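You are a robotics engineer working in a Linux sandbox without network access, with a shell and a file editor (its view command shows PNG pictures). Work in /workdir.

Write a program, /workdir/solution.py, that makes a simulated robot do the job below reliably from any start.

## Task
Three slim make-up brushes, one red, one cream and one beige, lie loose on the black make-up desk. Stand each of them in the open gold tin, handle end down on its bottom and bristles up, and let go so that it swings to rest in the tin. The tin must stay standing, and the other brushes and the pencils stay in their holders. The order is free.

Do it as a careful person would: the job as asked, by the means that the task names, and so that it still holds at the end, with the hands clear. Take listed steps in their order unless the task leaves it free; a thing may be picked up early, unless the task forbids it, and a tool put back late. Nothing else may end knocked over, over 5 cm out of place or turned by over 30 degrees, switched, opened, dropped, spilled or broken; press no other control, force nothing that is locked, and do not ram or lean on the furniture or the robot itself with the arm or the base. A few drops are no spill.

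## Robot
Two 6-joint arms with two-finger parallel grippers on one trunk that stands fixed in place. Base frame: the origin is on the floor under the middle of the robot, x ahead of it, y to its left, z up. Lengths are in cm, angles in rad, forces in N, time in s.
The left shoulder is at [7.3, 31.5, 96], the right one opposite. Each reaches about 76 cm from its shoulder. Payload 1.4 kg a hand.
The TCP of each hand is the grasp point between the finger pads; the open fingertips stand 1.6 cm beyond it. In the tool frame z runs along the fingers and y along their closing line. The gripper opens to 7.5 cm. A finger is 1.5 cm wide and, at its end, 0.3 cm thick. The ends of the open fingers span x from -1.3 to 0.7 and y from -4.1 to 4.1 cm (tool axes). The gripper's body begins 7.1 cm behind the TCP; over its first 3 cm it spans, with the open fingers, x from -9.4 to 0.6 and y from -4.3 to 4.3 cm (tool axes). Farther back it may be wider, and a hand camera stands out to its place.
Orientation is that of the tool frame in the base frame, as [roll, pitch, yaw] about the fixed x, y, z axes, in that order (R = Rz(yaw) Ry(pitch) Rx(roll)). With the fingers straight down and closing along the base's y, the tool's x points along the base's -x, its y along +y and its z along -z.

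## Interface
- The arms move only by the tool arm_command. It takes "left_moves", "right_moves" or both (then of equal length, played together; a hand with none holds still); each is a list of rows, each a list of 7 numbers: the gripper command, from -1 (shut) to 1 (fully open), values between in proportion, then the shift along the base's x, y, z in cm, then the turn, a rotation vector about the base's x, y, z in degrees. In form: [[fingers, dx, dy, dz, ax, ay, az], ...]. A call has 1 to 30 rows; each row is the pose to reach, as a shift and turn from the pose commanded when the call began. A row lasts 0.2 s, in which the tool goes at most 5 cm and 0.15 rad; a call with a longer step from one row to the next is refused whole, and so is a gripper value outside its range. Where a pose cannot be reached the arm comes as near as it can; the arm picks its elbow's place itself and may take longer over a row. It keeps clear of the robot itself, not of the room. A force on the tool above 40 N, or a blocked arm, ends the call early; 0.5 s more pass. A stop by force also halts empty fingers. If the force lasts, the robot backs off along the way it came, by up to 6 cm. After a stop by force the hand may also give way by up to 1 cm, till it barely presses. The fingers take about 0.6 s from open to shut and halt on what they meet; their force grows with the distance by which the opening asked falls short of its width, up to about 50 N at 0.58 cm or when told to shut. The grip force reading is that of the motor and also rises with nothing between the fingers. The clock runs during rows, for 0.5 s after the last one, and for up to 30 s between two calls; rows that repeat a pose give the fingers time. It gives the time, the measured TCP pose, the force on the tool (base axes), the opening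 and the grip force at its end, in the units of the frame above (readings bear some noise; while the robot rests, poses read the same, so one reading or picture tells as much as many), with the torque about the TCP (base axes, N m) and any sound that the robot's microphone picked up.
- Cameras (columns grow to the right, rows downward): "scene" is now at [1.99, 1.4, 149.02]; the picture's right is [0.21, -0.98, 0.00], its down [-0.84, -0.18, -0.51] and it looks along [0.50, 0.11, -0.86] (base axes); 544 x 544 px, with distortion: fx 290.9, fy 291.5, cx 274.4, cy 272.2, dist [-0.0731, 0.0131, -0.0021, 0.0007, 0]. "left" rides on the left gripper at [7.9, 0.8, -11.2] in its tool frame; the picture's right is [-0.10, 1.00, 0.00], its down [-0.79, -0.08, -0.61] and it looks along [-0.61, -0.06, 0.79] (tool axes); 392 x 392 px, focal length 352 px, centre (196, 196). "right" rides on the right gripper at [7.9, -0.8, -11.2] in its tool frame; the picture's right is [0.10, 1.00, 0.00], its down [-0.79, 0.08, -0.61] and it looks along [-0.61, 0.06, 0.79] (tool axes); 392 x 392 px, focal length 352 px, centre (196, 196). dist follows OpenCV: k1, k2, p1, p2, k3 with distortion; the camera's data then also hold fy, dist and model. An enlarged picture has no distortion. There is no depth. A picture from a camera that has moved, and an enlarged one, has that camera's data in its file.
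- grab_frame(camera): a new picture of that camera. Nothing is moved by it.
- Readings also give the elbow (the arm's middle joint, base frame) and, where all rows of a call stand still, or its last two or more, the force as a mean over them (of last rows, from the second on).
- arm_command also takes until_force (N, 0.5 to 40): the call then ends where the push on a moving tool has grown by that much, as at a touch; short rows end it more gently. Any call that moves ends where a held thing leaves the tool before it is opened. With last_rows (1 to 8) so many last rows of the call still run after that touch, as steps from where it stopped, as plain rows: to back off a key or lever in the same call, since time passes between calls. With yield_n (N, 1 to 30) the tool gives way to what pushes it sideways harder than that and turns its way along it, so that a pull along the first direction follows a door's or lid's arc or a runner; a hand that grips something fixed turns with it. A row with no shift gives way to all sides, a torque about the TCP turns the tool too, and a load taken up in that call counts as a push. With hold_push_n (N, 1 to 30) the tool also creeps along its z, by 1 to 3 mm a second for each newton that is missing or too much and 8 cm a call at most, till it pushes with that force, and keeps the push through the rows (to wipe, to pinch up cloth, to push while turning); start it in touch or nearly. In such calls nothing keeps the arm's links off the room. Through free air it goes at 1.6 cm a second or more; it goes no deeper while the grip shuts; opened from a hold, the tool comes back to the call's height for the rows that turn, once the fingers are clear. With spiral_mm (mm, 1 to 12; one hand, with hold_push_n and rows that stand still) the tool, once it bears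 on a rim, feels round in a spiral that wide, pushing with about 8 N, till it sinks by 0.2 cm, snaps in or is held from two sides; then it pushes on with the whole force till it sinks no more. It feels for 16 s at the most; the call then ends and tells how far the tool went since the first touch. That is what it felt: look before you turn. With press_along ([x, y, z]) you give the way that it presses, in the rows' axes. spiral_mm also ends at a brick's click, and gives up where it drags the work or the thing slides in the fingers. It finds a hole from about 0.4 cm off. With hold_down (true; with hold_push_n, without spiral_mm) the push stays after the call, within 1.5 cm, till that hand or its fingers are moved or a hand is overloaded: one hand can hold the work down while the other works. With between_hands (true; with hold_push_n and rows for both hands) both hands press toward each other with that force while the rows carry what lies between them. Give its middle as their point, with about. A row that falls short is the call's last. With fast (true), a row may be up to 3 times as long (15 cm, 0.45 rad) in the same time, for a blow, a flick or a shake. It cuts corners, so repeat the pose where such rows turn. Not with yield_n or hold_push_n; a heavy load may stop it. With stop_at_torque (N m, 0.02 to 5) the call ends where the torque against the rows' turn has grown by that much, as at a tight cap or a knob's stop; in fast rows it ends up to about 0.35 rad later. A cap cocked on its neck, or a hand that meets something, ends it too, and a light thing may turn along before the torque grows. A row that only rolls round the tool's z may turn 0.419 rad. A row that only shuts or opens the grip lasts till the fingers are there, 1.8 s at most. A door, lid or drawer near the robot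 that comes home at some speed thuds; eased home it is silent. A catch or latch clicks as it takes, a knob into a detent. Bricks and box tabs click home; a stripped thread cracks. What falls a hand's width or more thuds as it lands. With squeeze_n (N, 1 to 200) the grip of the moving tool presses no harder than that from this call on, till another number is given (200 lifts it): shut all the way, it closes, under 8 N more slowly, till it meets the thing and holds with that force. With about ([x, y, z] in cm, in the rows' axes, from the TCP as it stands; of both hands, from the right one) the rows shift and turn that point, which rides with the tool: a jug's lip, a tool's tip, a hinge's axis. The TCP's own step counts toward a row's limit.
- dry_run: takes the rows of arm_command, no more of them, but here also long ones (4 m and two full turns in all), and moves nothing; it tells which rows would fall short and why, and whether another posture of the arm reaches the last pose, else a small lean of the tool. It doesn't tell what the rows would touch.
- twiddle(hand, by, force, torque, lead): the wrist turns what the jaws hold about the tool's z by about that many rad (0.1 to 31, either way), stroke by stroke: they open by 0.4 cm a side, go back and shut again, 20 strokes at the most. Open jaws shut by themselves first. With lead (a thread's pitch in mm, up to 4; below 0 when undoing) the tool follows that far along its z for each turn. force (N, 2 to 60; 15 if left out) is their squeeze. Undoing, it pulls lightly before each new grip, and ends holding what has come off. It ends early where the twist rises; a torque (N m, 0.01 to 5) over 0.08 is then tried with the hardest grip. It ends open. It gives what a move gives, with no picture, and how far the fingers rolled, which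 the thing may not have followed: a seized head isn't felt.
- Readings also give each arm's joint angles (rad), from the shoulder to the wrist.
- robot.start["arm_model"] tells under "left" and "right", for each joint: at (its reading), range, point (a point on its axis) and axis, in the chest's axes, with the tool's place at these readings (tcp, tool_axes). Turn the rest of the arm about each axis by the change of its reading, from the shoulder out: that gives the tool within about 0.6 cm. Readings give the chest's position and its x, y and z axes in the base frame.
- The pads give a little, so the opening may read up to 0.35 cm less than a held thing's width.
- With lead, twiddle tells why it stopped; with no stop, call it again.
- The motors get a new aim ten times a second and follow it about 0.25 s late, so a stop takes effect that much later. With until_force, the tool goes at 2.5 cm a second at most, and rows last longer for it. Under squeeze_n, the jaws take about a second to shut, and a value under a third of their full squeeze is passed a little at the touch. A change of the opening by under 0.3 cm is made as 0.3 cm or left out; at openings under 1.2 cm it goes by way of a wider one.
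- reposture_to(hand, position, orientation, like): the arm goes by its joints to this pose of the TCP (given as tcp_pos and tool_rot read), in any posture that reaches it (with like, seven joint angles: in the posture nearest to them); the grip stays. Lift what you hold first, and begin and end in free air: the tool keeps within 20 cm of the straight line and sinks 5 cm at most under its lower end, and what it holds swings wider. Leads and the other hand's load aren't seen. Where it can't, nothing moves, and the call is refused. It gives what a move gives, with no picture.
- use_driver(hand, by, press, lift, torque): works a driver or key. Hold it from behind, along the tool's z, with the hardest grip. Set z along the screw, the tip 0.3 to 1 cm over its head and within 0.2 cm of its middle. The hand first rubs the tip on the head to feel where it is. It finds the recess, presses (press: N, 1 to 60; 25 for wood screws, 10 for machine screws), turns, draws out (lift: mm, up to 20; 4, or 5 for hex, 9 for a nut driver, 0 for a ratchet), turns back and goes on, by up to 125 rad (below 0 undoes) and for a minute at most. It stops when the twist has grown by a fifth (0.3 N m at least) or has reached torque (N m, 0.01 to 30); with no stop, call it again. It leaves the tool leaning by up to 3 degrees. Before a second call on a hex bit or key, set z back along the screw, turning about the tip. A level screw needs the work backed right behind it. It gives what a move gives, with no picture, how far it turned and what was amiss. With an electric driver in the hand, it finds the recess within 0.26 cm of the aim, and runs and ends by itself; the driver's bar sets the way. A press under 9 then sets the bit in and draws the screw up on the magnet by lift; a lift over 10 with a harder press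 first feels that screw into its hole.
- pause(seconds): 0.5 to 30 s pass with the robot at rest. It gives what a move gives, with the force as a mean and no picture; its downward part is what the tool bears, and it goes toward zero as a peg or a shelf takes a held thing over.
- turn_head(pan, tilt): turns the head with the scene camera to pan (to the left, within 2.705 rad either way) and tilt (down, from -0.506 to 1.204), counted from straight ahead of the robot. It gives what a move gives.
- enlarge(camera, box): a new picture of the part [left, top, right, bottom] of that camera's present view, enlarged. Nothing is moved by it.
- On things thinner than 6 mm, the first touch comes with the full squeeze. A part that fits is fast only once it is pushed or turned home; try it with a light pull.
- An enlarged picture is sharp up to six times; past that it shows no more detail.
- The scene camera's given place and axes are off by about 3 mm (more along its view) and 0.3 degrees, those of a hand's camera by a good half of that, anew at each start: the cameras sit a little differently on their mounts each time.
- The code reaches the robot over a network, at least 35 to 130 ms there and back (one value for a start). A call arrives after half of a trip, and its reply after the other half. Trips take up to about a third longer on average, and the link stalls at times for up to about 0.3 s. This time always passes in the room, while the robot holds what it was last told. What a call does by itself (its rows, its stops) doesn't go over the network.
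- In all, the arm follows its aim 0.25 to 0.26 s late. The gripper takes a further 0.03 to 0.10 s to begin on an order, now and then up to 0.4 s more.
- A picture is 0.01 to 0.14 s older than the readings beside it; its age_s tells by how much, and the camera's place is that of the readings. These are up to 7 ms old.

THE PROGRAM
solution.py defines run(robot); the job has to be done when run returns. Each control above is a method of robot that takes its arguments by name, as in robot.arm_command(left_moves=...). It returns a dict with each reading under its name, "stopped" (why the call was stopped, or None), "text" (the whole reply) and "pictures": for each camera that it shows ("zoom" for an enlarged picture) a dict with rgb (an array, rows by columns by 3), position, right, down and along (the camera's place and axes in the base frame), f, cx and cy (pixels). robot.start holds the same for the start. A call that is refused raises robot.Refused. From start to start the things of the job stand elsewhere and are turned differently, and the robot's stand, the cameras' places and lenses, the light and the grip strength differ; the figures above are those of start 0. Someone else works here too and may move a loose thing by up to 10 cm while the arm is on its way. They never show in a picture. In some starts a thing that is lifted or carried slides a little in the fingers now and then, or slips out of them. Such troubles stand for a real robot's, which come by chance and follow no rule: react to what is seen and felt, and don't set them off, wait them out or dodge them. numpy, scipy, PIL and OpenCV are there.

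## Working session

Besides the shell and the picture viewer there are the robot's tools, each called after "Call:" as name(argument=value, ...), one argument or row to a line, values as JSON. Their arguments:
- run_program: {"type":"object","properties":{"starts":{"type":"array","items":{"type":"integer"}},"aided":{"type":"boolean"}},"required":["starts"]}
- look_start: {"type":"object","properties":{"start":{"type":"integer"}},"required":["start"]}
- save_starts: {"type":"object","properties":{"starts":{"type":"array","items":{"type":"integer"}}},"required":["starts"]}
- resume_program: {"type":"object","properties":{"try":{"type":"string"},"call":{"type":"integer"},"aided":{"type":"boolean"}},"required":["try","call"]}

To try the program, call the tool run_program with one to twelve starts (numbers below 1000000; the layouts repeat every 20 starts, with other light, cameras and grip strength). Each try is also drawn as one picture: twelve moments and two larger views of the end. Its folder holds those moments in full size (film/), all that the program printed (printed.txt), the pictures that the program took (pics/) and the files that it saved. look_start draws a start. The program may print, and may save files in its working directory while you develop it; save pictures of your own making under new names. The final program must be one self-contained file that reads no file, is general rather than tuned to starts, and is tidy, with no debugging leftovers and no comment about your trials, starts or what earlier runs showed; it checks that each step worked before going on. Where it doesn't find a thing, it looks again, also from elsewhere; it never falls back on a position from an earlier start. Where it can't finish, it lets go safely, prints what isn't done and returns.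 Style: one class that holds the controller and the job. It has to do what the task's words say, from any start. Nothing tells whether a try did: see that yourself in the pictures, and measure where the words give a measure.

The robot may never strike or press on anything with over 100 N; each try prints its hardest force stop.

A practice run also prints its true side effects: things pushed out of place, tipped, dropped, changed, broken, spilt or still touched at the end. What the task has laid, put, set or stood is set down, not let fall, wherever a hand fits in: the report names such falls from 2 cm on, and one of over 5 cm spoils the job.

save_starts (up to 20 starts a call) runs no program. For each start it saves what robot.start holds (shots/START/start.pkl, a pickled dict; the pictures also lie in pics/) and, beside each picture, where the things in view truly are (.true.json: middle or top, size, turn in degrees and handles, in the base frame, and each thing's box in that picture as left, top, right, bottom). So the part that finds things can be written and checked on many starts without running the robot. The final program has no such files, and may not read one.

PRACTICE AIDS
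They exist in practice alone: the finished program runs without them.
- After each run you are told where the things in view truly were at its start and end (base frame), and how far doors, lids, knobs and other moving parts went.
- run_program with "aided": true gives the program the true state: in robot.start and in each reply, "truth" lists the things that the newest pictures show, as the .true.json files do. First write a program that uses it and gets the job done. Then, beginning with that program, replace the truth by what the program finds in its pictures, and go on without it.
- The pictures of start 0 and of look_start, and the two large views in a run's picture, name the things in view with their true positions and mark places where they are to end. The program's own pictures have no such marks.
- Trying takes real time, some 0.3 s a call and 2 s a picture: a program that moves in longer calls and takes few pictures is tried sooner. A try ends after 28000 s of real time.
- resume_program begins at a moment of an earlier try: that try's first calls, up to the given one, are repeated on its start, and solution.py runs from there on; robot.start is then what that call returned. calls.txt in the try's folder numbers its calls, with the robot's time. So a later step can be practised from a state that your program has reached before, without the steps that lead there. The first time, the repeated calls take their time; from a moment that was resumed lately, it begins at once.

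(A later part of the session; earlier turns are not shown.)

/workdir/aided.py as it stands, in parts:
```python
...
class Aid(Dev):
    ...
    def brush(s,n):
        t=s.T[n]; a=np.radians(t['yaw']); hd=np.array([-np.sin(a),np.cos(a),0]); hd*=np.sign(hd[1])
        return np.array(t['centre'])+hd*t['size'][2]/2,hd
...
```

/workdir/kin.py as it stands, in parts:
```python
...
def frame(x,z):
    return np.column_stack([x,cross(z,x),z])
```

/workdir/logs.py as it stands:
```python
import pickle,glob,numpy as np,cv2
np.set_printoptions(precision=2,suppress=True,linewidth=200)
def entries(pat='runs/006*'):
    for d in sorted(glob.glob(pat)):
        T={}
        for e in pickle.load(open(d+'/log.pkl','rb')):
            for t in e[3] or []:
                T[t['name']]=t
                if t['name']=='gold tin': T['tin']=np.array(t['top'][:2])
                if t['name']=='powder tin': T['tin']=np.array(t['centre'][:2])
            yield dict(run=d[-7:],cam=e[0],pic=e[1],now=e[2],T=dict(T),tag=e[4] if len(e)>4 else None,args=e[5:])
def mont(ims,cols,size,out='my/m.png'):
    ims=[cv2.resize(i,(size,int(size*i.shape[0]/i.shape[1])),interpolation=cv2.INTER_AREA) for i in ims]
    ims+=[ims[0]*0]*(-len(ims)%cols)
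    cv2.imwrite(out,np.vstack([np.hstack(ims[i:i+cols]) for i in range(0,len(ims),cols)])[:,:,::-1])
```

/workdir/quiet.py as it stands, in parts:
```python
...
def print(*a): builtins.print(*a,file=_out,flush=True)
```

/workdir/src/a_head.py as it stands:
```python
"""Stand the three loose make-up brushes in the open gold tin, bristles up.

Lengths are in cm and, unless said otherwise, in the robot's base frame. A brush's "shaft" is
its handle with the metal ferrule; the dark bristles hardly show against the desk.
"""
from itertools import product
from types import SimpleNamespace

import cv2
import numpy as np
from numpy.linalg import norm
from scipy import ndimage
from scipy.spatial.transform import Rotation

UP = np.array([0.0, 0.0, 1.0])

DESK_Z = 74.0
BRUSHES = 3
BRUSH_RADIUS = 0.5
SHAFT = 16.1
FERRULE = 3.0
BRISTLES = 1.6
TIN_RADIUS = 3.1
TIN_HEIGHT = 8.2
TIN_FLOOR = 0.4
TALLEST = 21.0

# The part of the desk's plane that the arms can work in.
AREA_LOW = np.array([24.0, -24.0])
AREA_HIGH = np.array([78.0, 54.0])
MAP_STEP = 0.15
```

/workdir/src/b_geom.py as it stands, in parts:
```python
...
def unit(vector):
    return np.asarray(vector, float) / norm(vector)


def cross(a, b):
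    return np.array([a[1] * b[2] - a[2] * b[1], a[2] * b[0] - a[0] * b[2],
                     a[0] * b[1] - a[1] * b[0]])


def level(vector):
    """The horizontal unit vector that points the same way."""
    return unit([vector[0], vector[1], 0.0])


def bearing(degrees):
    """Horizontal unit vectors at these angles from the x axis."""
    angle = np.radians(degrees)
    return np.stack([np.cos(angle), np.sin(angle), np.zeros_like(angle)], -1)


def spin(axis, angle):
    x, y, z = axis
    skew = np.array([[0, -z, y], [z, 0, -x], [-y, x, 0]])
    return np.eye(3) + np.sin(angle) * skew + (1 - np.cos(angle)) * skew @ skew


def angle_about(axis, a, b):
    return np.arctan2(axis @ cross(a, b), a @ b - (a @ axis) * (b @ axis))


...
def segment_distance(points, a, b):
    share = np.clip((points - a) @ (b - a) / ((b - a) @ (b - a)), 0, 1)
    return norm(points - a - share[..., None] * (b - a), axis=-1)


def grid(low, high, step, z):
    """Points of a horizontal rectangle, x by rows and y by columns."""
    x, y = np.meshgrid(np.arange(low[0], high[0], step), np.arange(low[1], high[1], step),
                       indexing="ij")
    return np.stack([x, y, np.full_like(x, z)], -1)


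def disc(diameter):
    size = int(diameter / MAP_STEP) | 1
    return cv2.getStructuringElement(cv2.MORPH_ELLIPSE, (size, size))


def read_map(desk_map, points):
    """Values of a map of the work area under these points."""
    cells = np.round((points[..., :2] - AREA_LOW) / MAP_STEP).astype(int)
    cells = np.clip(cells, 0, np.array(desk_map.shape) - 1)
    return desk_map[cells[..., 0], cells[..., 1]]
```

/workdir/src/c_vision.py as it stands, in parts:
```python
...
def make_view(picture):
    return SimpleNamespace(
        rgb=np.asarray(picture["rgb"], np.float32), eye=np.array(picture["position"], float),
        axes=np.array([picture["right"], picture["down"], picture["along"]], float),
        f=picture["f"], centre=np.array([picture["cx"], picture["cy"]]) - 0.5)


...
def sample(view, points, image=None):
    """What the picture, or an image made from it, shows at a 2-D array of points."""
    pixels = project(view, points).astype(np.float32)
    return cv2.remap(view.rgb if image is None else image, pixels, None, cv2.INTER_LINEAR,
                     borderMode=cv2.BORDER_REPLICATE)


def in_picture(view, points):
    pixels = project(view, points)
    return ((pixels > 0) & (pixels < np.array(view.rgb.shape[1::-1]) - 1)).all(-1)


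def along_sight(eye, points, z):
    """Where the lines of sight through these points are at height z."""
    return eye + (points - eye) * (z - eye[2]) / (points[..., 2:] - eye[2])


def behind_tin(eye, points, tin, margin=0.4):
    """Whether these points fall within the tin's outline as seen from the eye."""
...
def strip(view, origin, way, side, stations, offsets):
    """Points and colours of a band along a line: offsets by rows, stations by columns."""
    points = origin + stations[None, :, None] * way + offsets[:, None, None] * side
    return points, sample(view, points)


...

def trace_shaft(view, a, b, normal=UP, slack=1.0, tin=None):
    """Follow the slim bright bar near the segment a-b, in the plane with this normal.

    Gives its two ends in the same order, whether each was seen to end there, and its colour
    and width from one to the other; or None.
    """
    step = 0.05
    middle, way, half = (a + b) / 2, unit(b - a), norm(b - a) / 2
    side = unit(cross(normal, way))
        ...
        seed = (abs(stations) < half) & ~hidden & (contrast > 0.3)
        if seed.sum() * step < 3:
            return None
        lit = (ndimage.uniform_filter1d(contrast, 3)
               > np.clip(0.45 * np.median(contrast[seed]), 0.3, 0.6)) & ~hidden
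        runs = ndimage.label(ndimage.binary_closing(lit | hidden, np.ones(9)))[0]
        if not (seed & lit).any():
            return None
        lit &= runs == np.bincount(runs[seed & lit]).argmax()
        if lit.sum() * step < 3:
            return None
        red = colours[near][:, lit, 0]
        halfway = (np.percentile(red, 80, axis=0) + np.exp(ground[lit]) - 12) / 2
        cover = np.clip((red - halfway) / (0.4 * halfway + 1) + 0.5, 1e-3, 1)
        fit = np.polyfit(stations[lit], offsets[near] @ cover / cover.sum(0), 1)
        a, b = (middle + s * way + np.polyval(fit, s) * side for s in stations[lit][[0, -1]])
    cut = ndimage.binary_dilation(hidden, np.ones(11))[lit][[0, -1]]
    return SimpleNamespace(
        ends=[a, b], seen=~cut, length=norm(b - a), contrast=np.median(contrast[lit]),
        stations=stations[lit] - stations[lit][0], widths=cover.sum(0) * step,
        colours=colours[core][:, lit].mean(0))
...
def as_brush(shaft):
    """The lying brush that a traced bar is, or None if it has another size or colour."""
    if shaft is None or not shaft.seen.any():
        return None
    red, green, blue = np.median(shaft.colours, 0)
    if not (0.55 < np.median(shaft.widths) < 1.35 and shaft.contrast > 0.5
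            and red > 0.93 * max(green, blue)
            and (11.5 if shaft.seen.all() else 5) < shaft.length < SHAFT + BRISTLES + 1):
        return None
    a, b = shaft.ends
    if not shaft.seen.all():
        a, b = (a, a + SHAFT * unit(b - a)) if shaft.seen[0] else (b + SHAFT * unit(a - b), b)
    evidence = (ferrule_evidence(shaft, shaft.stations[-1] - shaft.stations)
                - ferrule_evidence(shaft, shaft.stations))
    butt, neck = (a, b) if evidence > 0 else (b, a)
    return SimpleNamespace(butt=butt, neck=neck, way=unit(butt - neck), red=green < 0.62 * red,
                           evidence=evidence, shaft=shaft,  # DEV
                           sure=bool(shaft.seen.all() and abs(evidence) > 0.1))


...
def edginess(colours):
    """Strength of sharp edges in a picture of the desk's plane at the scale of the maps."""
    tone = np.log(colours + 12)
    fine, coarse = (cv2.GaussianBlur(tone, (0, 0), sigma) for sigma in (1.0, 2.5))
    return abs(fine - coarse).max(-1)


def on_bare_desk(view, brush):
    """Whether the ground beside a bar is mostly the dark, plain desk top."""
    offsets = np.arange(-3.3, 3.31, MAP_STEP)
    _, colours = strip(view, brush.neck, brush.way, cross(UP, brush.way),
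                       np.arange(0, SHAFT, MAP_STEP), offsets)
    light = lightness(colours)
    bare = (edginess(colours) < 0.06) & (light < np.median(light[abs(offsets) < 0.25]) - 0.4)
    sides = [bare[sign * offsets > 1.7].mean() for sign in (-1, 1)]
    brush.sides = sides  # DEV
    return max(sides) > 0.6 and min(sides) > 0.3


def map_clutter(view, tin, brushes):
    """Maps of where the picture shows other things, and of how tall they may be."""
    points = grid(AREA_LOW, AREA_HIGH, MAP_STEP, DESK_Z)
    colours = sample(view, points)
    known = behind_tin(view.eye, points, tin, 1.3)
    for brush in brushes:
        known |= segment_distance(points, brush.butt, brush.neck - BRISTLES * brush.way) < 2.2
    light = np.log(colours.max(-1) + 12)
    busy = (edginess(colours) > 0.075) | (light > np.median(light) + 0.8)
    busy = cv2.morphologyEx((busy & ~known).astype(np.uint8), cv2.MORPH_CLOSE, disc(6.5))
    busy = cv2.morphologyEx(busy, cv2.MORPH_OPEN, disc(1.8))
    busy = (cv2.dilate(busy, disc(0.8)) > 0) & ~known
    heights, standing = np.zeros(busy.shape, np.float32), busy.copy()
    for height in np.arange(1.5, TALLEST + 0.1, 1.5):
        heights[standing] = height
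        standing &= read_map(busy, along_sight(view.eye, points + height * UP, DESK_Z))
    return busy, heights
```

```bash
cd /workdir && cat > /tmp/a.py <<'E'
import sys; sys.path.insert(0,'.')
from logs import *
ims=[]
for e in entries('runs/006_start33'):
    if e['tag']:
        im=np.ascontiguousarray(cv2.resize(np.asarray(e['pic']['rgb']),(400,400))); cv2.putText(im,e['tag'],(5,25),0,.9,(0,255,0),2); ims.append(im)
print(len(ims))
mont(ims[:1]+ims[-19:],5,360)
E
python /tmp/a.py
```

```text
47
```

View /workdir/my/m.png

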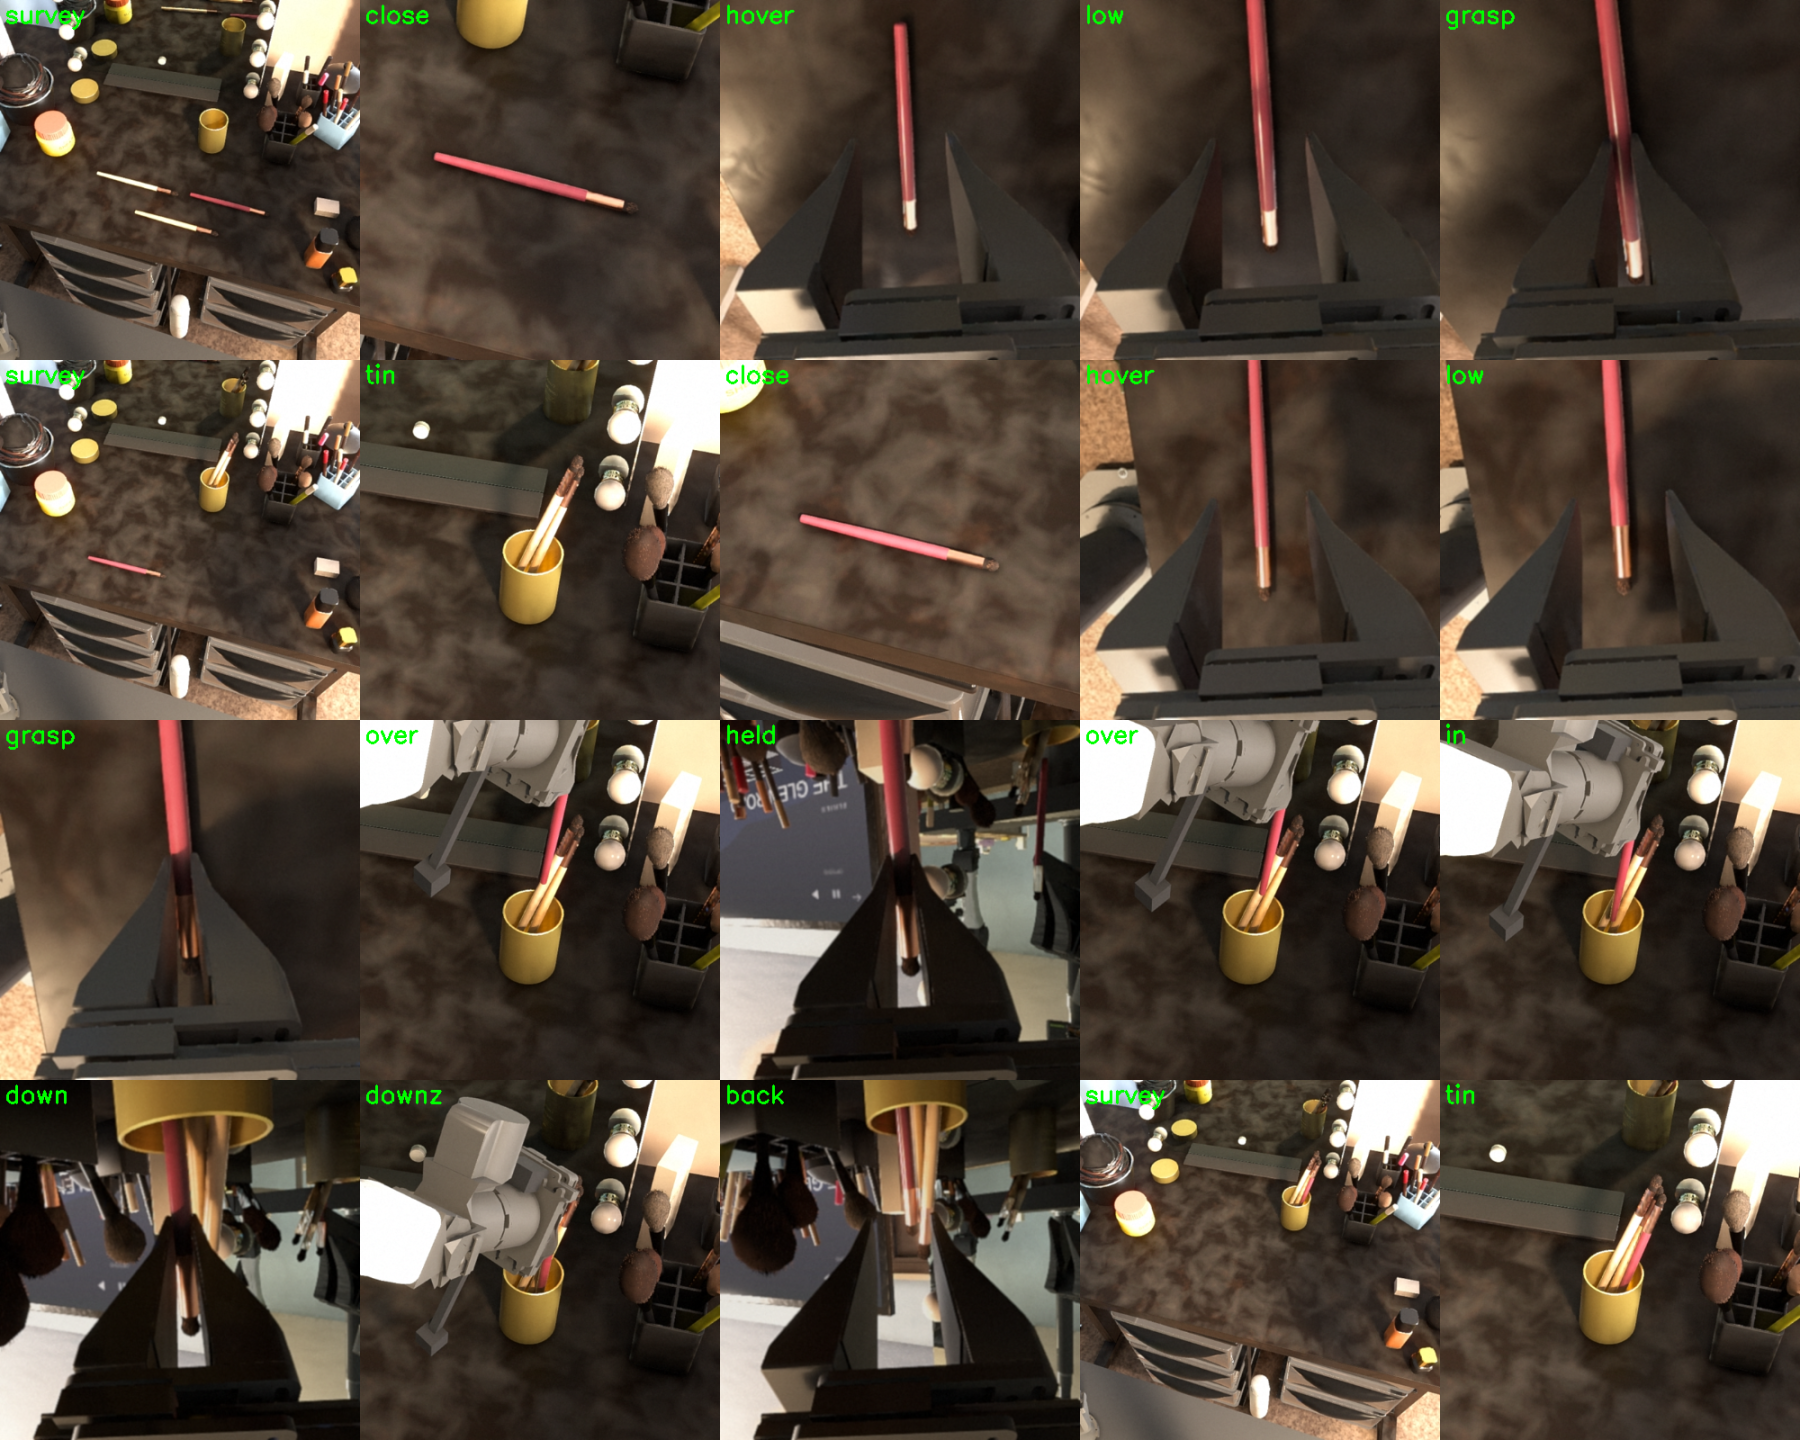

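```bash
cd /workdir && cat > /tmp/b.py <<'E'
import sys,time; sys.path.insert(0,'.')
from logs import *
exec(''.join(open('src/'+f).read() for f in('a_head.py','b_geom.py','c_vision.py')))
N=['eyeshadow brush','blending brush','brow brush']; S={}
for e in entries():
    if e['tag'] not in('survey','close','hover','low'): continue
    v=make_view(e['pic']); T=e['T']
    for n in (N if e['tag']=='survey' else e['args'][:1]):
        t=T[n]
        if t['tilt']<70 or (e['tag'],n,e['run']) in S: continue
        c=np.array(t['centre']); a=np.radians(t['yaw']); w=np.array([-np.sin(a),np.cos(a),0]); w*=np.sign(w[1])
        p,col=strip(v,c,w,cross(UP,w),np.arange(-11,11,.05),np.arange(-1.5,1.5,.05)); col*=in_picture(v,p)[...,None]
        S[e['tag'],n,e['run']]=col
runs=sorted({k[2] for k in S})
M=np.vstack([np.hstack([S.get((t,n,r),np.zeros((60,440,3))) for t in('survey','close','hover','low')]) for n in N for r in runs])
cv2.imwrite('my/m.png',M[:,:,::-1])
E
python /tmp/b.py
```

```text
[ WARN:0@1.900] global loadsave.cpp:1063 imwrite_ Unsupported depth image for selected encoder is fallbacked to CV_8U.
```

View /workdir/my/m.png

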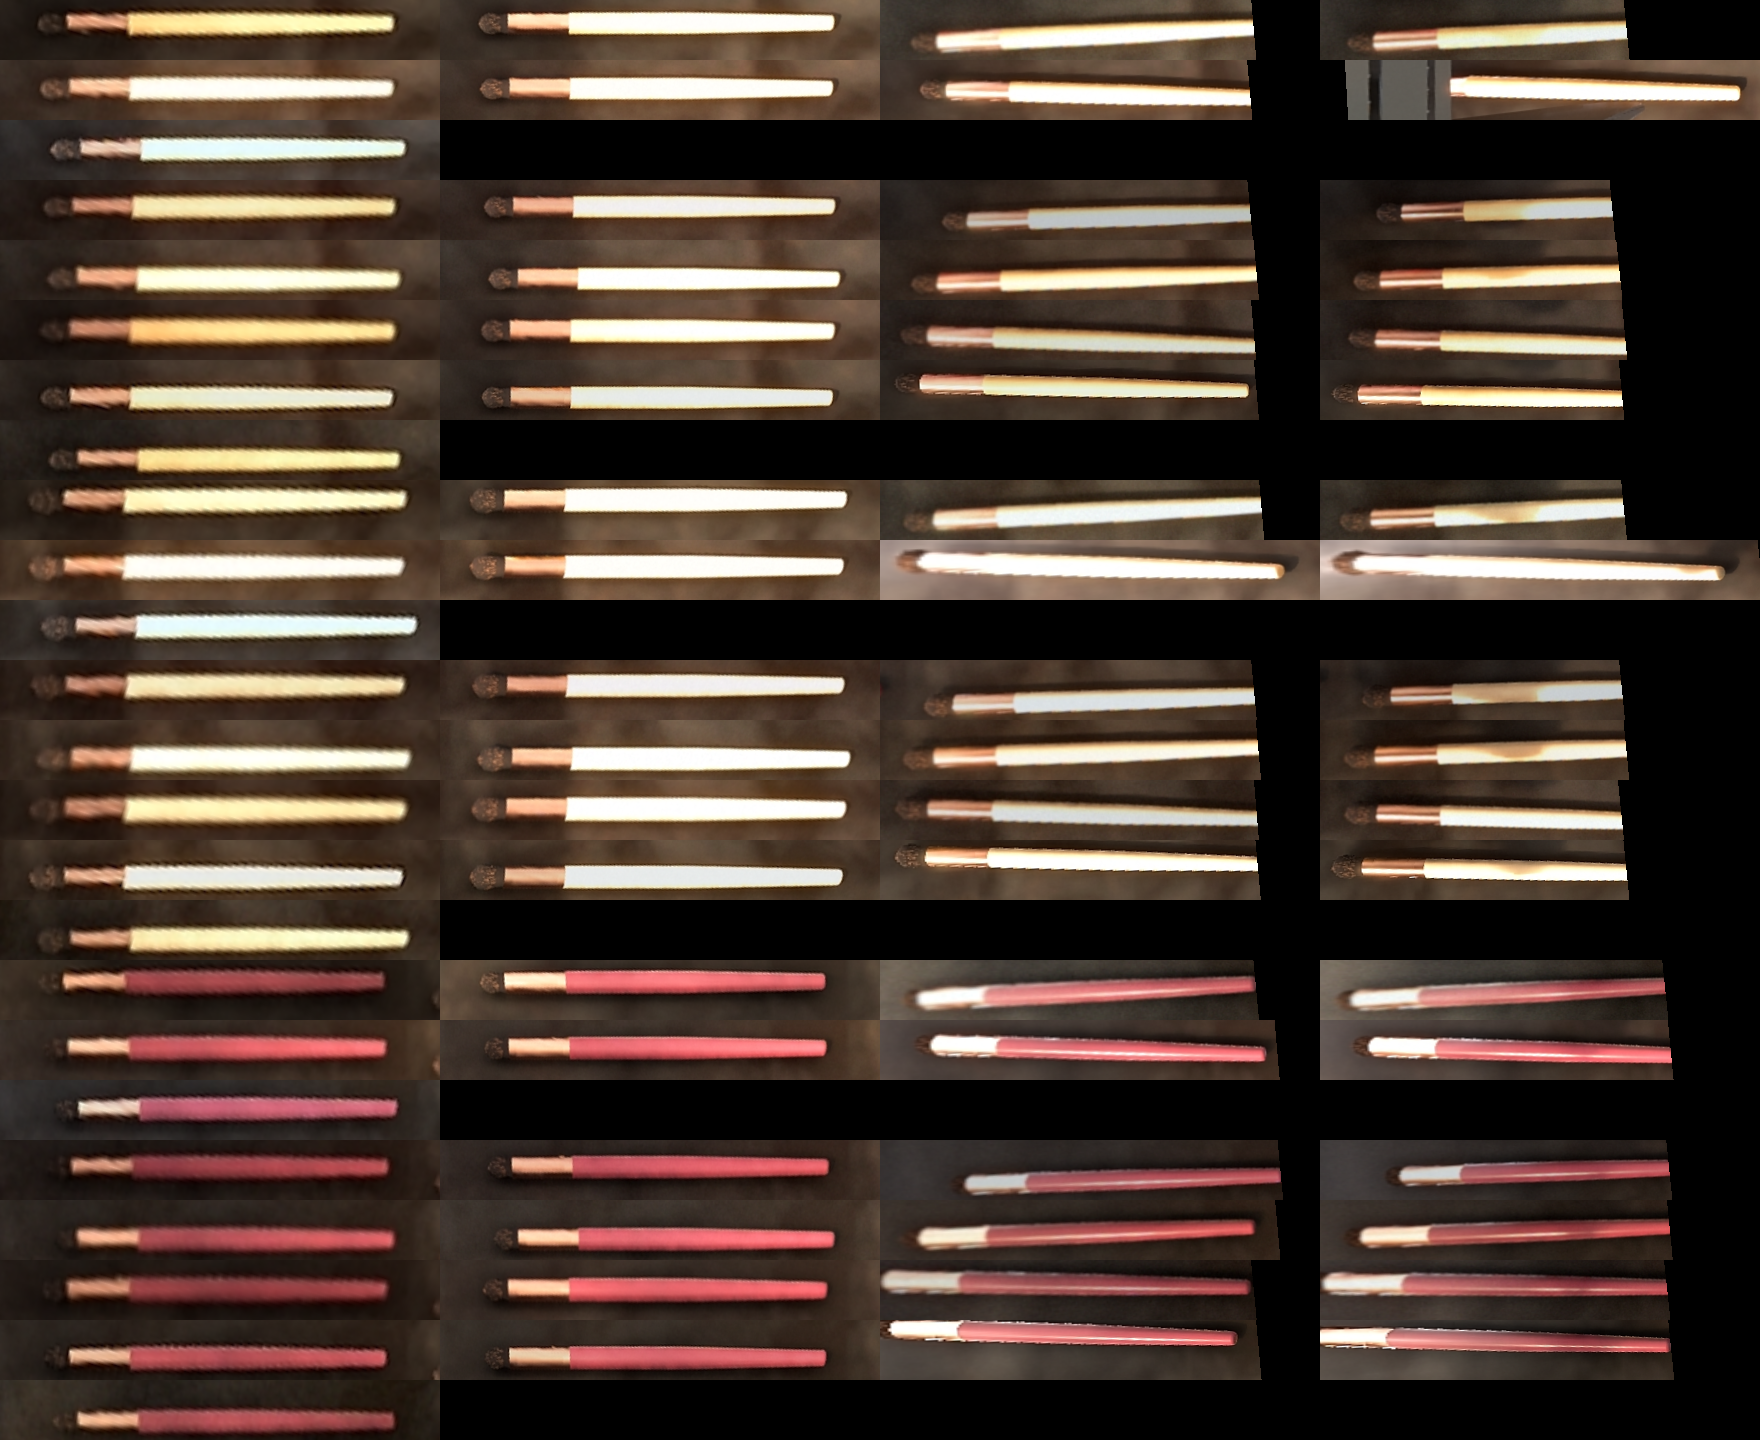

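```bash
cd /workdir && python - <<'E'
s=open('src/c_vision.py').read()
s=s.replace('''        lit &= runs == np.bincount(runs[seed & lit]).argmax()
        if lit.sum() * step < 3:
            return None
''','''        lit &= runs == np.bincount(runs[seed & lit]).argmax()
        if lit.sum() * step < 4.5:
            return None
        lit = trim_ends(lit, hidden, colours[core, :, 0].mean(0), step)
''')
s=s.replace('''def trace_shaft(''','''def trim_ends(lit, hidden, red, step):
    """Cut a bar at the steepest edge near each visible end, which leaves out the bristles."""
    slope = ndimage.gaussian_filter1d(red, 0.12 / step, order=1)
    cut_off = ndimage.binary_dilation(hidden, np.ones(11))
    first, last = np.flatnonzero(lit)[[0, -1]]
    reach = round(2.1 / step)
    lit = lit.copy()
    if not cut_off[first]:
        lit[:first + slope[first:first + reach].argmax()] = False
    if not cut_off[last]:
        lit[last + 1 - slope[last:last - reach:-1].argmin():] = False
    return lit


def trace_shaft(''')
s=s.replace("red > 0.93 * max(green, blue)","red > 0.8 * max(green, blue)")
s=s.replace("sure=bool(shaft.seen.all() and abs(evidence) > 0.1))","sure=bool(shaft.seen.all() and abs(evidence) > 0.15\n                                     and shaft.length > SHAFT - 1.3))")
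s=s.replace("    return max(sides) > 0.6 and min(sides) > 0.3","    return max(sides) > 0.6 and min(sides) > (0.25 if brush.sure else 0.75)")
s=s.replace("(edginess(colours) > 0.075) | (light > np.median(light) + 0.8)","(edginess(colours) > 0.17) | (light > np.median(light) + 0.8)")
open('src/c_vision.py','w').write(s)
E
python /tmp/h.py
```

```text
survey 34 [ 0.71 -0.64 -0.32  0.1   0.23  0.22] [ 0.8   0.03 -0.07  0.12  0.39  0.28] [0.91 0.64 0.26 0.32 0.55 0.3 ]
brush 53 [ 0.31 15.7   0.74  0.89  0.92  0.95] [ 0.47 16.    1.26  0.97  0.96  0.98] [ 0.58 17.1   1.37  1.08  0.99  1.  ]
tin 32 [ 0.78 -0.58 -0.28] [ 0.87  0.   -0.08] [0.94 0.62 0.34]
closeeyeshadow brush 7 [ 0.43 16.05  0.74  0.95  0.   -0.4  -0.15] [ 0.52 16.1   0.93  0.97  0.    0.12 -0.05] [ 0.55 16.25  1.    1.01  0.    0.39  0.25]
over 36 [ 0.78 -0.56 -0.3 ] [ 0.89  0.08 -0.03] [0.95 0.54 0.34]
in 18 [ 0.8  -0.5  -0.22] [0.88 0.12 0.  ] [0.94 0.56 0.34]
downz 18 [ 0.72 -0.68 -0.34] [ 0.77  0.02 -0.08] [0.88 0.52 0.28]
closeblending brush 7 [ 0.51 16.8   0.72  0.98  0.   -0.4  -0.1 ] [ 0.55 16.85  0.87  1.02  0.    0.21  0.  ] [ 0.55 17.1   1.01  1.07  0.    0.54  0.3 ]
closebrow brush 12 [ 0.32 15.7   0.78  0.93  0.   -0.4  -0.17] [ 0.39 15.8   1.11  0.95  1.    0.12 -0.02] [ 0.57 16.    1.35  1.    1.    0.5   0.28]
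```

View /workdir/my/m.png

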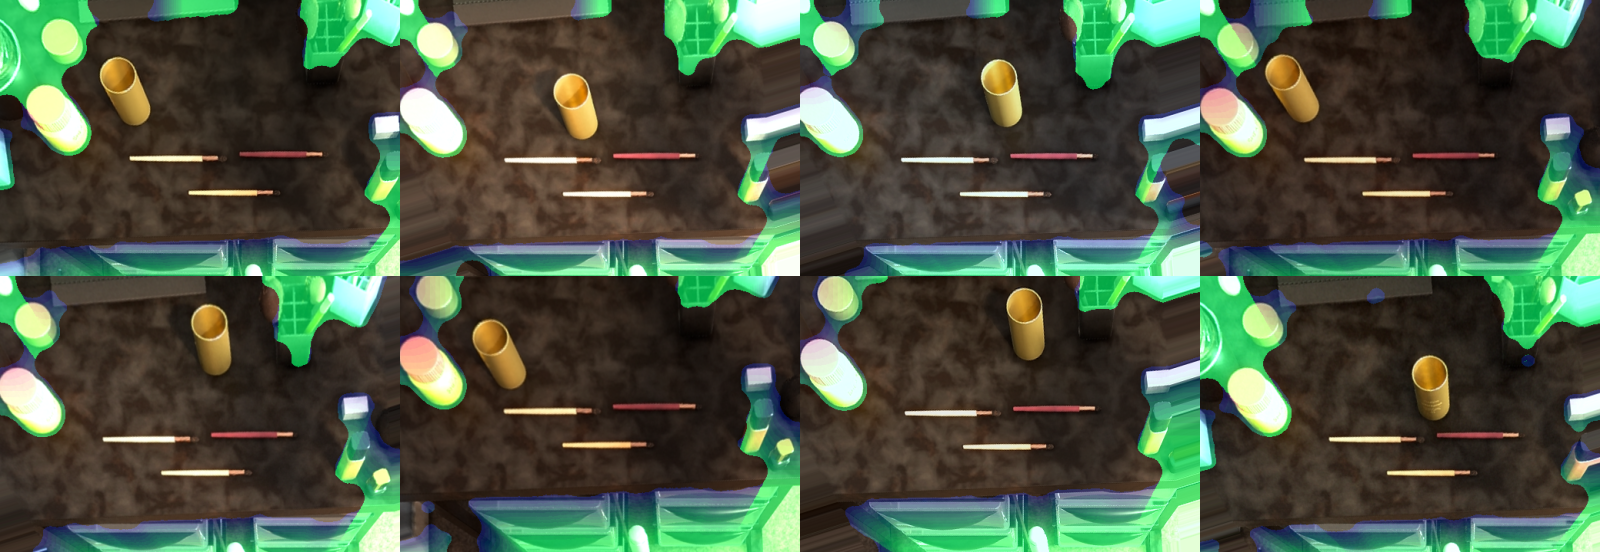

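```bash
cd /workdir && cat > src/d_arm.py <<'E'

# ---------------------------------------------------------------- arms
# A pose is a pair: the TCP's position, and the tool's axes as the columns of a matrix.

def make_arm(start, hand):
    model, chest = start["arm_model"][hand], np.array(start["chest position"])
    moving = [0, 1, 3, 4, 5, 6]
    points = np.array(model["point"])[moving] + chest
    axes = np.array([unit(model["axis"][i]) for i in moving])
    return SimpleNamespace(
        hand=hand, at=np.array(model["at"])[moving], limits=np.array(model["range"])[moving],
        points=points, axes=axes, tcp=np.array(model["tcp"]) + chest,
        tool=Rotation.from_matrix(np.array(model["tool_axes"]).T).as_matrix(),
        wrist=points[5] + axes[5] * ((points[4] - points[5]) @ axes[5]),
        aim=None, opening=FULL_OPENING, holding=False)


def pose_of(arm, joints):
    position, tool = arm.tcp, arm.tool
    for point, axis, angle in zip(arm.points[::-1], arm.axes[::-1], (joints - arm.at)[::-1]):
        turn = spin(axis, angle)
        position, tool = point + turn @ (position - point), turn @ tool
    return position, tool


def joints_for(arm, pose):
    """Angles of the swivel, the three pitch joints and the wrist's yaw and roll; or None."""
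    axes, points, hinge = arm.axes, arm.points, arm.axes[1]
    turn = pose[1] @ arm.tool.T
    wrist = pose[0] + turn @ (arm.wrist - arm.tcp)
    swivel = angle_about(axes[0], arm.wrist - points[0], wrist - points[0])
    back = spin(axes[0], -swivel)
    wrist, turn = points[0] + back @ (wrist - points[0]), back @ turn
    pitch = angle_about(hinge, axes[5], turn @ axes[5])
    pitched = spin(hinge, pitch)
    yaw = angle_about(axes[4], axes[5], pitched.T @ turn @ axes[5])
    roll = angle_about(axes[5], axes[4], spin(axes[4], -yaw) @ pitched.T @ turn @ axes[4])
    links = np.array([points[2] - points[1], points[3] - points[2],
                      wrist - pitched @ (arm.wrist - points[3]) - points[1]])
    upper, fore, span = links - np.outer(links @ hinge, hinge)
    bend = (span @ span - upper @ upper - fore @ fore) / (2 * norm(upper) * norm(fore))
    if abs(bend) > 0.98:
        return None
    elbow = np.arccos(bend) - angle_about(hinge, upper, fore)
    shoulder = angle_about(hinge, upper + spin(hinge, elbow) @ fore, span)
    joints = arm.at + [swivel, shoulder, elbow, pitch - shoulder - elbow, yaw, roll]
    return (joints + np.pi) % (2 * np.pi) - np.pi


def joint_room(arm, pose):
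    joints = joints_for(arm, pose)
    if joints is None:
        return -1.0
    return min((joints - arm.limits[:, 0]).min(), (arm.limits[:, 1] - joints).min())


def tool_axes(x, z):
    return np.column_stack([x, cross(z, x), z])


def shifted(pose, shift):
    return pose[0] + shift, pose[1]


def carried(pose, points):
    """Where points that are given in the tool's frame lie at this pose."""
    return pose[0] + points @ pose[1].T


def hand_spheres(opening):
    """Rows of x, y, z and radius that cover the gripper and its camera, in the tool's frame."""
    spheres = [(-4.4, 0, -11.5, 3.2), (-4.4, 0, -16.6, 3.4), (-8.3, 0, -10, 1.6),
               (8.5, 0, -12, 2.2), (3, 0, -12, 1)]
    for sign in (-1, 1):
        pad = sign * opening / 2
        spheres += [(-0.4, pad + sign * 0.1, 0.6, 0.5)]
        spheres += [(x, pad + sign * 0.6, -3, 0.7) for x in (-4.2, -2, 0.2)]
        for x in (-8.7, -5.7, -2.7, 0.3):
            spheres += [(x, pad + sign * 2, -6, 0.5), (x, sign * 3.9, -8.2, 0.5)]
    return np.array(spheres)


def brush_spheres(hold):
    centres = hold.butt - np.linspace(0, SHAFT + 1, 8)[:, None] * hold.way
    return np.column_stack([centres, np.full(len(centres), BRUSH_RADIUS)])


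def make_hold(along, tilt, facing=1):
    """A brush in the tool's frame, pinched that far from its butt with the fingers tilted."""
    way = np.array([facing * np.cos(np.radians(tilt)), 0, np.sin(np.radians(tilt))])
    return SimpleNamespace(butt=PINCH + along * way, way=way, along=along, tilt=tilt,
                           facing=facing)


def lying_pose(hold, butt, way):
    """The pose at which the held brush lies on the desk with its butt here."""
    cos, sin = np.cos(np.radians(hold.tilt)), np.sin(np.radians(hold.tilt))
    axes = tool_axes(hold.facing * (cos * way + sin * UP), sin * way - cos * UP)
    return butt - axes @ hold.butt, axes


def standing_pose(hold, butt, ahead):
    """The pose at which it stands on its butt here, leaning a little away from the hand."""
    cos, sin = np.cos(np.radians(hold.tilt + LEAN)), np.sin(np.radians(hold.tilt + LEAN))
    axes = tool_axes(-cos * UP - sin * ahead, cos * ahead - sin * UP)
    return butt - axes @ hold.butt, axes

E
cat > src/e_plan.py <<'E'

# ---------------------------------------------------------------- plans

def make_scene(view, tin, lying, lean):
    """What is on the desk; lean is the way that the brushes in the tin lean, if it holds any."""
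    busy, heights = map_clutter(view, tin, lying, lean)
    tops = read_map(ndimage.maximum_filter(heights, 5), grid(AREA_LOW, AREA_HIGH, 1.0, DESK_Z))
    free = np.arange(TALLEST + 12) >= tops[..., None]
    return SimpleNamespace(tin=tin, lying=lying, lean=lean, eye=view.eye,
                           bare=ndimage.distance_transform_edt(~busy) * MAP_STEP,
                           space=ndimage.distance_transform_edt(free))


def without(scene, brush):
    others = [other for other in scene.lying if other is not brush]
    return SimpleNamespace(**{**vars(scene), "lying": others})


def cylinder_distance(points, foot, radius, height):
    offset = points - foot
    return np.hypot(np.maximum(np.hypot(offset[..., 0], offset[..., 1]) - radius, 0),
                    np.maximum(abs(offset[..., 2] - height / 2) - height / 2, 0))


def clearance(scene, points):
    """Distances of points from the things on the desk; a lying brush may be passed closely."""
    cells = points - np.append(AREA_LOW, DESK_Z)
    distances = [ndimage.map_coordinates(scene.space, cells.T, order=1, mode="nearest"),
                 cylinder_distance(points, scene.tin, TIN_RADIUS, TIN_HEIGHT)]
    if scene.lean is not None:
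        sheaf = scene.tin + 3 * scene.lean + TIN_HEIGHT * UP
        distances.append(cylinder_distance(points, sheaf, 5.0, SHAFT + BRISTLES - TIN_HEIGHT))
    for brush in scene.lying:
        gap = segment_distance(points, brush.butt, brush.neck - BRISTLES * brush.way)
        distances.append(2.5 * (gap - BRUSH_RADIUS))
    return np.min(distances, 0)


def ease(arm, scene, poses, spheres):
    """Room left at the tightest of these poses, to things (cm) or joint limits (1/12 rad)."""
    room = AMPLE
    for pose in poses:
        room = min(room, (clearance(scene, carried(pose, spheres[:, :3])) - spheres[:, 3]).min())
        if room < 0:
            break
        room = min(room, 12 * joint_room(arm, pose))
    return room


def bare_around(scene, points):
    """The least distance on the desk from these points to anything seen there but the tin."""
    gaps = [segment_distance(points, brush.butt, brush.neck - BRISTLES * brush.way).min()
            for brush in scene.lying]
    return min([read_map(scene.bare, points).min(), *gaps])


def plan_grasps(arms, scene, brush, holds, openings=OPENINGS):
    """Ways to pinch a lying brush, the roomiest first, and else in the order given."""
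    grasps = []
    for arm, opening, hold in product(arms, openings, holds):
        pose = lying_pose(hold, brush.butt, brush.way)
        poses = [shifted(pose, height * UP) for height in (0, HOVER / 2, HOVER)]
        grasps.append(SimpleNamespace(arm=arm, hold=hold, opening=opening,
                                      ease=ease(arm, scene, poses, hand_spheres(opening))))
    return sorted(grasps, key=lambda grasp: -round(grasp.ease / 0.3))


def upright_holds():
    """Holds by the ferrule, from which the wrist can swing a brush upright."""
    return [make_hold(along, tilt) for tilt, along in product((22, 17), (12.5, 11.5))]


def shifting_holds():
    return [make_hold(along, tilt, facing) for facing, tilt, along
            in product((1, -1), (0, -10, 10, -20, 20, -30, 30), (9, 11, 7, 13, 5, 3))]


def plan_shift(arms, scene, brush, least):
    """A grasp, and a pose at which to lay the brush so that the first arm can stand it."""
    places = []
    middles = grid(AREA_LOW + 6, AREA_HIGH - 12, 3.0, DESK_Z + BRUSH_RADIUS).reshape(-1, 3)
    for middle, way in product(middles, bearing(np.arange(0, 360, 22.5))):
        line = middle + np.linspace(-SHAFT / 2 - BRISTLES, SHAFT / 2, 10)[:, None] * way
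        if (bare_around(scene, line) > 4.5 and clearance(scene, line).min() > 4.5
                and not behind_tin(scene.eye, line, scene.tin, 3.0).any()):
            effort = norm(line[-1] - brush.butt) + norm(line[1] - brush.neck)
            places.append(SimpleNamespace(butt=line[-1], way=way, effort=effort))
    handy = list(islice(
        (place for place in sorted(places, key=lambda place: place.effort)
         if plan_grasps(arms[:1], scene, place, upright_holds()[:1], [5.5])[0].ease >= AMPLE), 60))
    for grasp in plan_grasps(arms, scene, brush, shifting_holds()):
        if grasp.ease < least:
            break
        for place in handy:
            if plan_grasps([grasp.arm], scene, place, [grasp.hold], OPENINGS[:1])[0].ease > least:
                return grasp, lying_pose(grasp.hold, place.butt, place.way)
    return None


def plan_heading(arm, scene, hold):
    """The level direction in which the hand points at the tin, or None if it is out of reach."""
    sight, reach = level(scene.tin - scene.eye), level(scene.tin - arm.points[0])
    wanted = unit(sight + 3 * reach)
    headings = [spin(UP, np.radians(angle)) @ wanted for angle in sorted(range(-48, 49, 8), key=abs)]
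    empty_tin = SimpleNamespace(**{**vars(scene), "lean": None})

    def room(ahead):
        poses = [standing_pose(hold, scene.tin + height * UP, ahead) for height in (0, OVER_RIM)]
        return min(ease(arm, empty_tin, poses, hand_spheres(RELEASE_OPENING)), 2.0)

    best = max(headings, key=room)
    return best if room(best) > 0 else None


def plan_spots(arm, scene, hold, ahead):
    """Spots of bare desk by the tin where the head can see an upright brush, the best first."""
    hand = hand_spheres(2 * BRUSH_RADIUS)
    spheres = np.vstack([hand, brush_spheres(hold)])

    def merit(spot):
        pose = standing_pose(hold, spot, ahead)
        handle = carried(pose, hold.butt - np.linspace(-2, 7, 5)[:, None] * hold.way)
        in_sight = min((segment_distance(carried(pose, hand[:, :3]), point, scene.eye)
                        - hand[:, 3]).min() for point in handle)
        by_tin = sum(not behind_tin(scene.eye, handle, scene.tin, margin).any()
                     for margin in (1, 2, 3))
        backdrop = bare_around(scene, along_sight(scene.eye, handle, DESK_Z)) - 1
        room = ease(arm, scene, [pose, shifted(pose, OVER_RIM * UP)], spheres)
        return (min(2 * room, in_sight + 1, by_tin, backdrop, 3) + 0.5 * room
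                - 0.1 * norm(spot - scene.tin + 5 * ahead))

    spots = [scene.tin + distance * way
             for distance, way in product((7, 9, 12), bearing(np.arange(0, 360, 15)))
             if way @ ahead < 0.1]
    return sorted(spots, key=merit, reverse=True)


def plan_path(arm, scene, goal, spheres):
    """Poses to the goal along a sweep of the joints, arched over things only as far as needed."""
    first, last = joints_for(arm, arm.aim), joints_for(arm, goal)
    if first is None or last is None:
        return None
    shares = np.linspace(0, 1, 41)
    sweep = [pose_of(arm, first + share * (last - first)) for share in shares]
    inward = level(arm.points[0] - sweep[len(sweep) // 2][0])
    best, best_slack = None, -1.5
    for lift, draw in sorted(product((0, 3, 6, 10, 15, 21), (0, 4, 8)), key=sum):
        path = [shifted(pose, np.sin(np.pi * share) * (lift * UP + draw * inward))
                for pose, share in zip(sweep, shares)]
        points = np.vstack([carried(pose, spheres[:, :3]) for pose in path])
        gaps = np.minimum(clearance(scene, points), points[:, 2] - DESK_Z)
        gaps = (gaps.reshape(len(path), -1) - spheres[:, 3]).min(1)
        needed = np.minimum(gaps[0] + 4 * shares, gaps[-1] + 4 * shares[::-1])
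        slack = (gaps - np.minimum(needed, AMPLE)).min()
        if slack > best_slack and all(joint_room(arm, pose) > 0 for pose in path[2::3]):
            best, best_slack = path, slack
        if best_slack > -0.4:
            break
    return best

E
python - <<'E'
s=open('src/a_head.py').read()
s=s.replace("from itertools import product","from itertools import islice, product")
s=s.rstrip()+'''

FULL_OPENING = 7.5
OPENINGS = (4.0, 2.6)
RELEASE_OPENING = 2.6
PINCH = np.array([-0.4, 0.0, 1.05])  # where the fingertips hold a brush, in the tool's frame
HAND_VIEW_ROWS = 300  # below these rows a hand's camera sees only its gripper
PARK = {"left": np.array([25.0, 50.0, 101.0]), "right": np.array([24.0, -28.0, 100.0])}
FINGERS_DOWN = np.diag([-1.0, 1.0, -1.0])
HOVER = 7.0
OVER_RIM = TIN_HEIGHT + 2.5
LEAN = 10.0  # degrees; a brush that is let go then swings away from the hand
AMPLE = 3.0

# Where butts go on the tin's floor, in turn: ahead of its middle, and to the left of it.
FOOTINGS = ((-0.6, 0.0), (-0.5, 1.4), (-0.5, -1.4))

'''
open('src/a_head.py','w').write(s)
s=open('src/c_vision.py').read()
s=s[:s.index('def map_clutter')]+'''def map_clutter(view, tin, lying, lean):
    """Maps of where the picture shows no bare desk, and of how tall things there may be."""
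    points = grid(AREA_LOW, AREA_HIGH, MAP_STEP, DESK_Z)
    colours = sample(view, points)
    known = behind_tin(view.eye, points, tin, 1.3)
    if lean is not None:
        known |= norm(along_sight(view.eye, points, DESK_Z + 14) - tin - 14 * UP - 3 * lean,
                      axis=-1) < 6.5
    for brush in lying:
        known |= segment_distance(points, brush.butt, brush.neck - BRISTLES * brush.way) < 2.2
    light = np.log(colours.max(-1) + 12)
    busy = (edginess(colours) > 0.17) | (light > np.median(light) + 0.8)
    busy = cv2.morphologyEx((busy & ~known).astype(np.uint8), cv2.MORPH_CLOSE, disc(6.5))
    busy = cv2.morphologyEx(busy, cv2.MORPH_OPEN, disc(1.8))
    busy = (cv2.dilate(busy, disc(0.8)) > 0) & ~known
    # What shows across the near side of the map lies below the desk's front edge.
    front = np.flatnonzero(busy[:len(busy) // 4].mean(1) > 0.35).max(initial=0)
    front += round(2.5 / MAP_STEP)
    heights, standing = np.zeros(busy.shape, np.float32), busy.copy()
    busy[:front], standing[:front] = True, False
    for height in np.arange(1.5, TALLEST + 0.1, 1.5):
        heights[standing] = height
        standing &= read_map(busy, along_sight(view.eye, points + height * UP, DESK_Z))
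    return busy, heights

'''
open('src/c_vision.py','w').write(s)
E
cat runs/006_start22/printed.txt; python - <<'E'
import pickle
s=pickle.load(open('/workdir/shots/0/start.pkl','rb')); print(s.keys()); print({k:v for k,v in s['pictures']['scene'].items() if k!='rgb'}); print(s['arm_model']['left']['range'])
E
```

```text
dict_keys(['stopped', 'text', 'clock', 'left_tcp_pos', 'left_tool_rot', 'left_contact_force', 'left_ft_torque', 'left_width', 'left_gripper_force', 'left_joint angles', 'left_elbow', 'right_tcp_pos', 'right_tool_rot', 'right_contact_force', 'right_ft_torque', 'right_width', 'right_gripper_force', 'right_joint angles', 'right_elbow', 'chest position', 'chest axes', 'head pan, tilt', 'pictures', 'arm_model'])
{'position': array([  1.99,   1.4 , 149.02]), 'right': array([ 0.2089, -0.9779,  0.    ]), 'down': array([-0.8417, -0.1798, -0.5092]), 'along': array([ 0.498 ,  0.1064, -0.8606]), 'f': 290.9, 'cx': 274.4, 'cy': 272.2, 'fy': 291.5, 'dist': array([-0.0731,  0.0131, -0.0021,  0.0007,  0.    ]), 'model': 'radial', 'age_s': 0.018}
[[-2.58309, 3.01942], [-1.53589, 2.05949], [0.0, 0.0], [0.03491, 3.05433], [-1.53589, 1.53589], [0.03491, 3.10669], [-2.05949, 2.05949]]
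```

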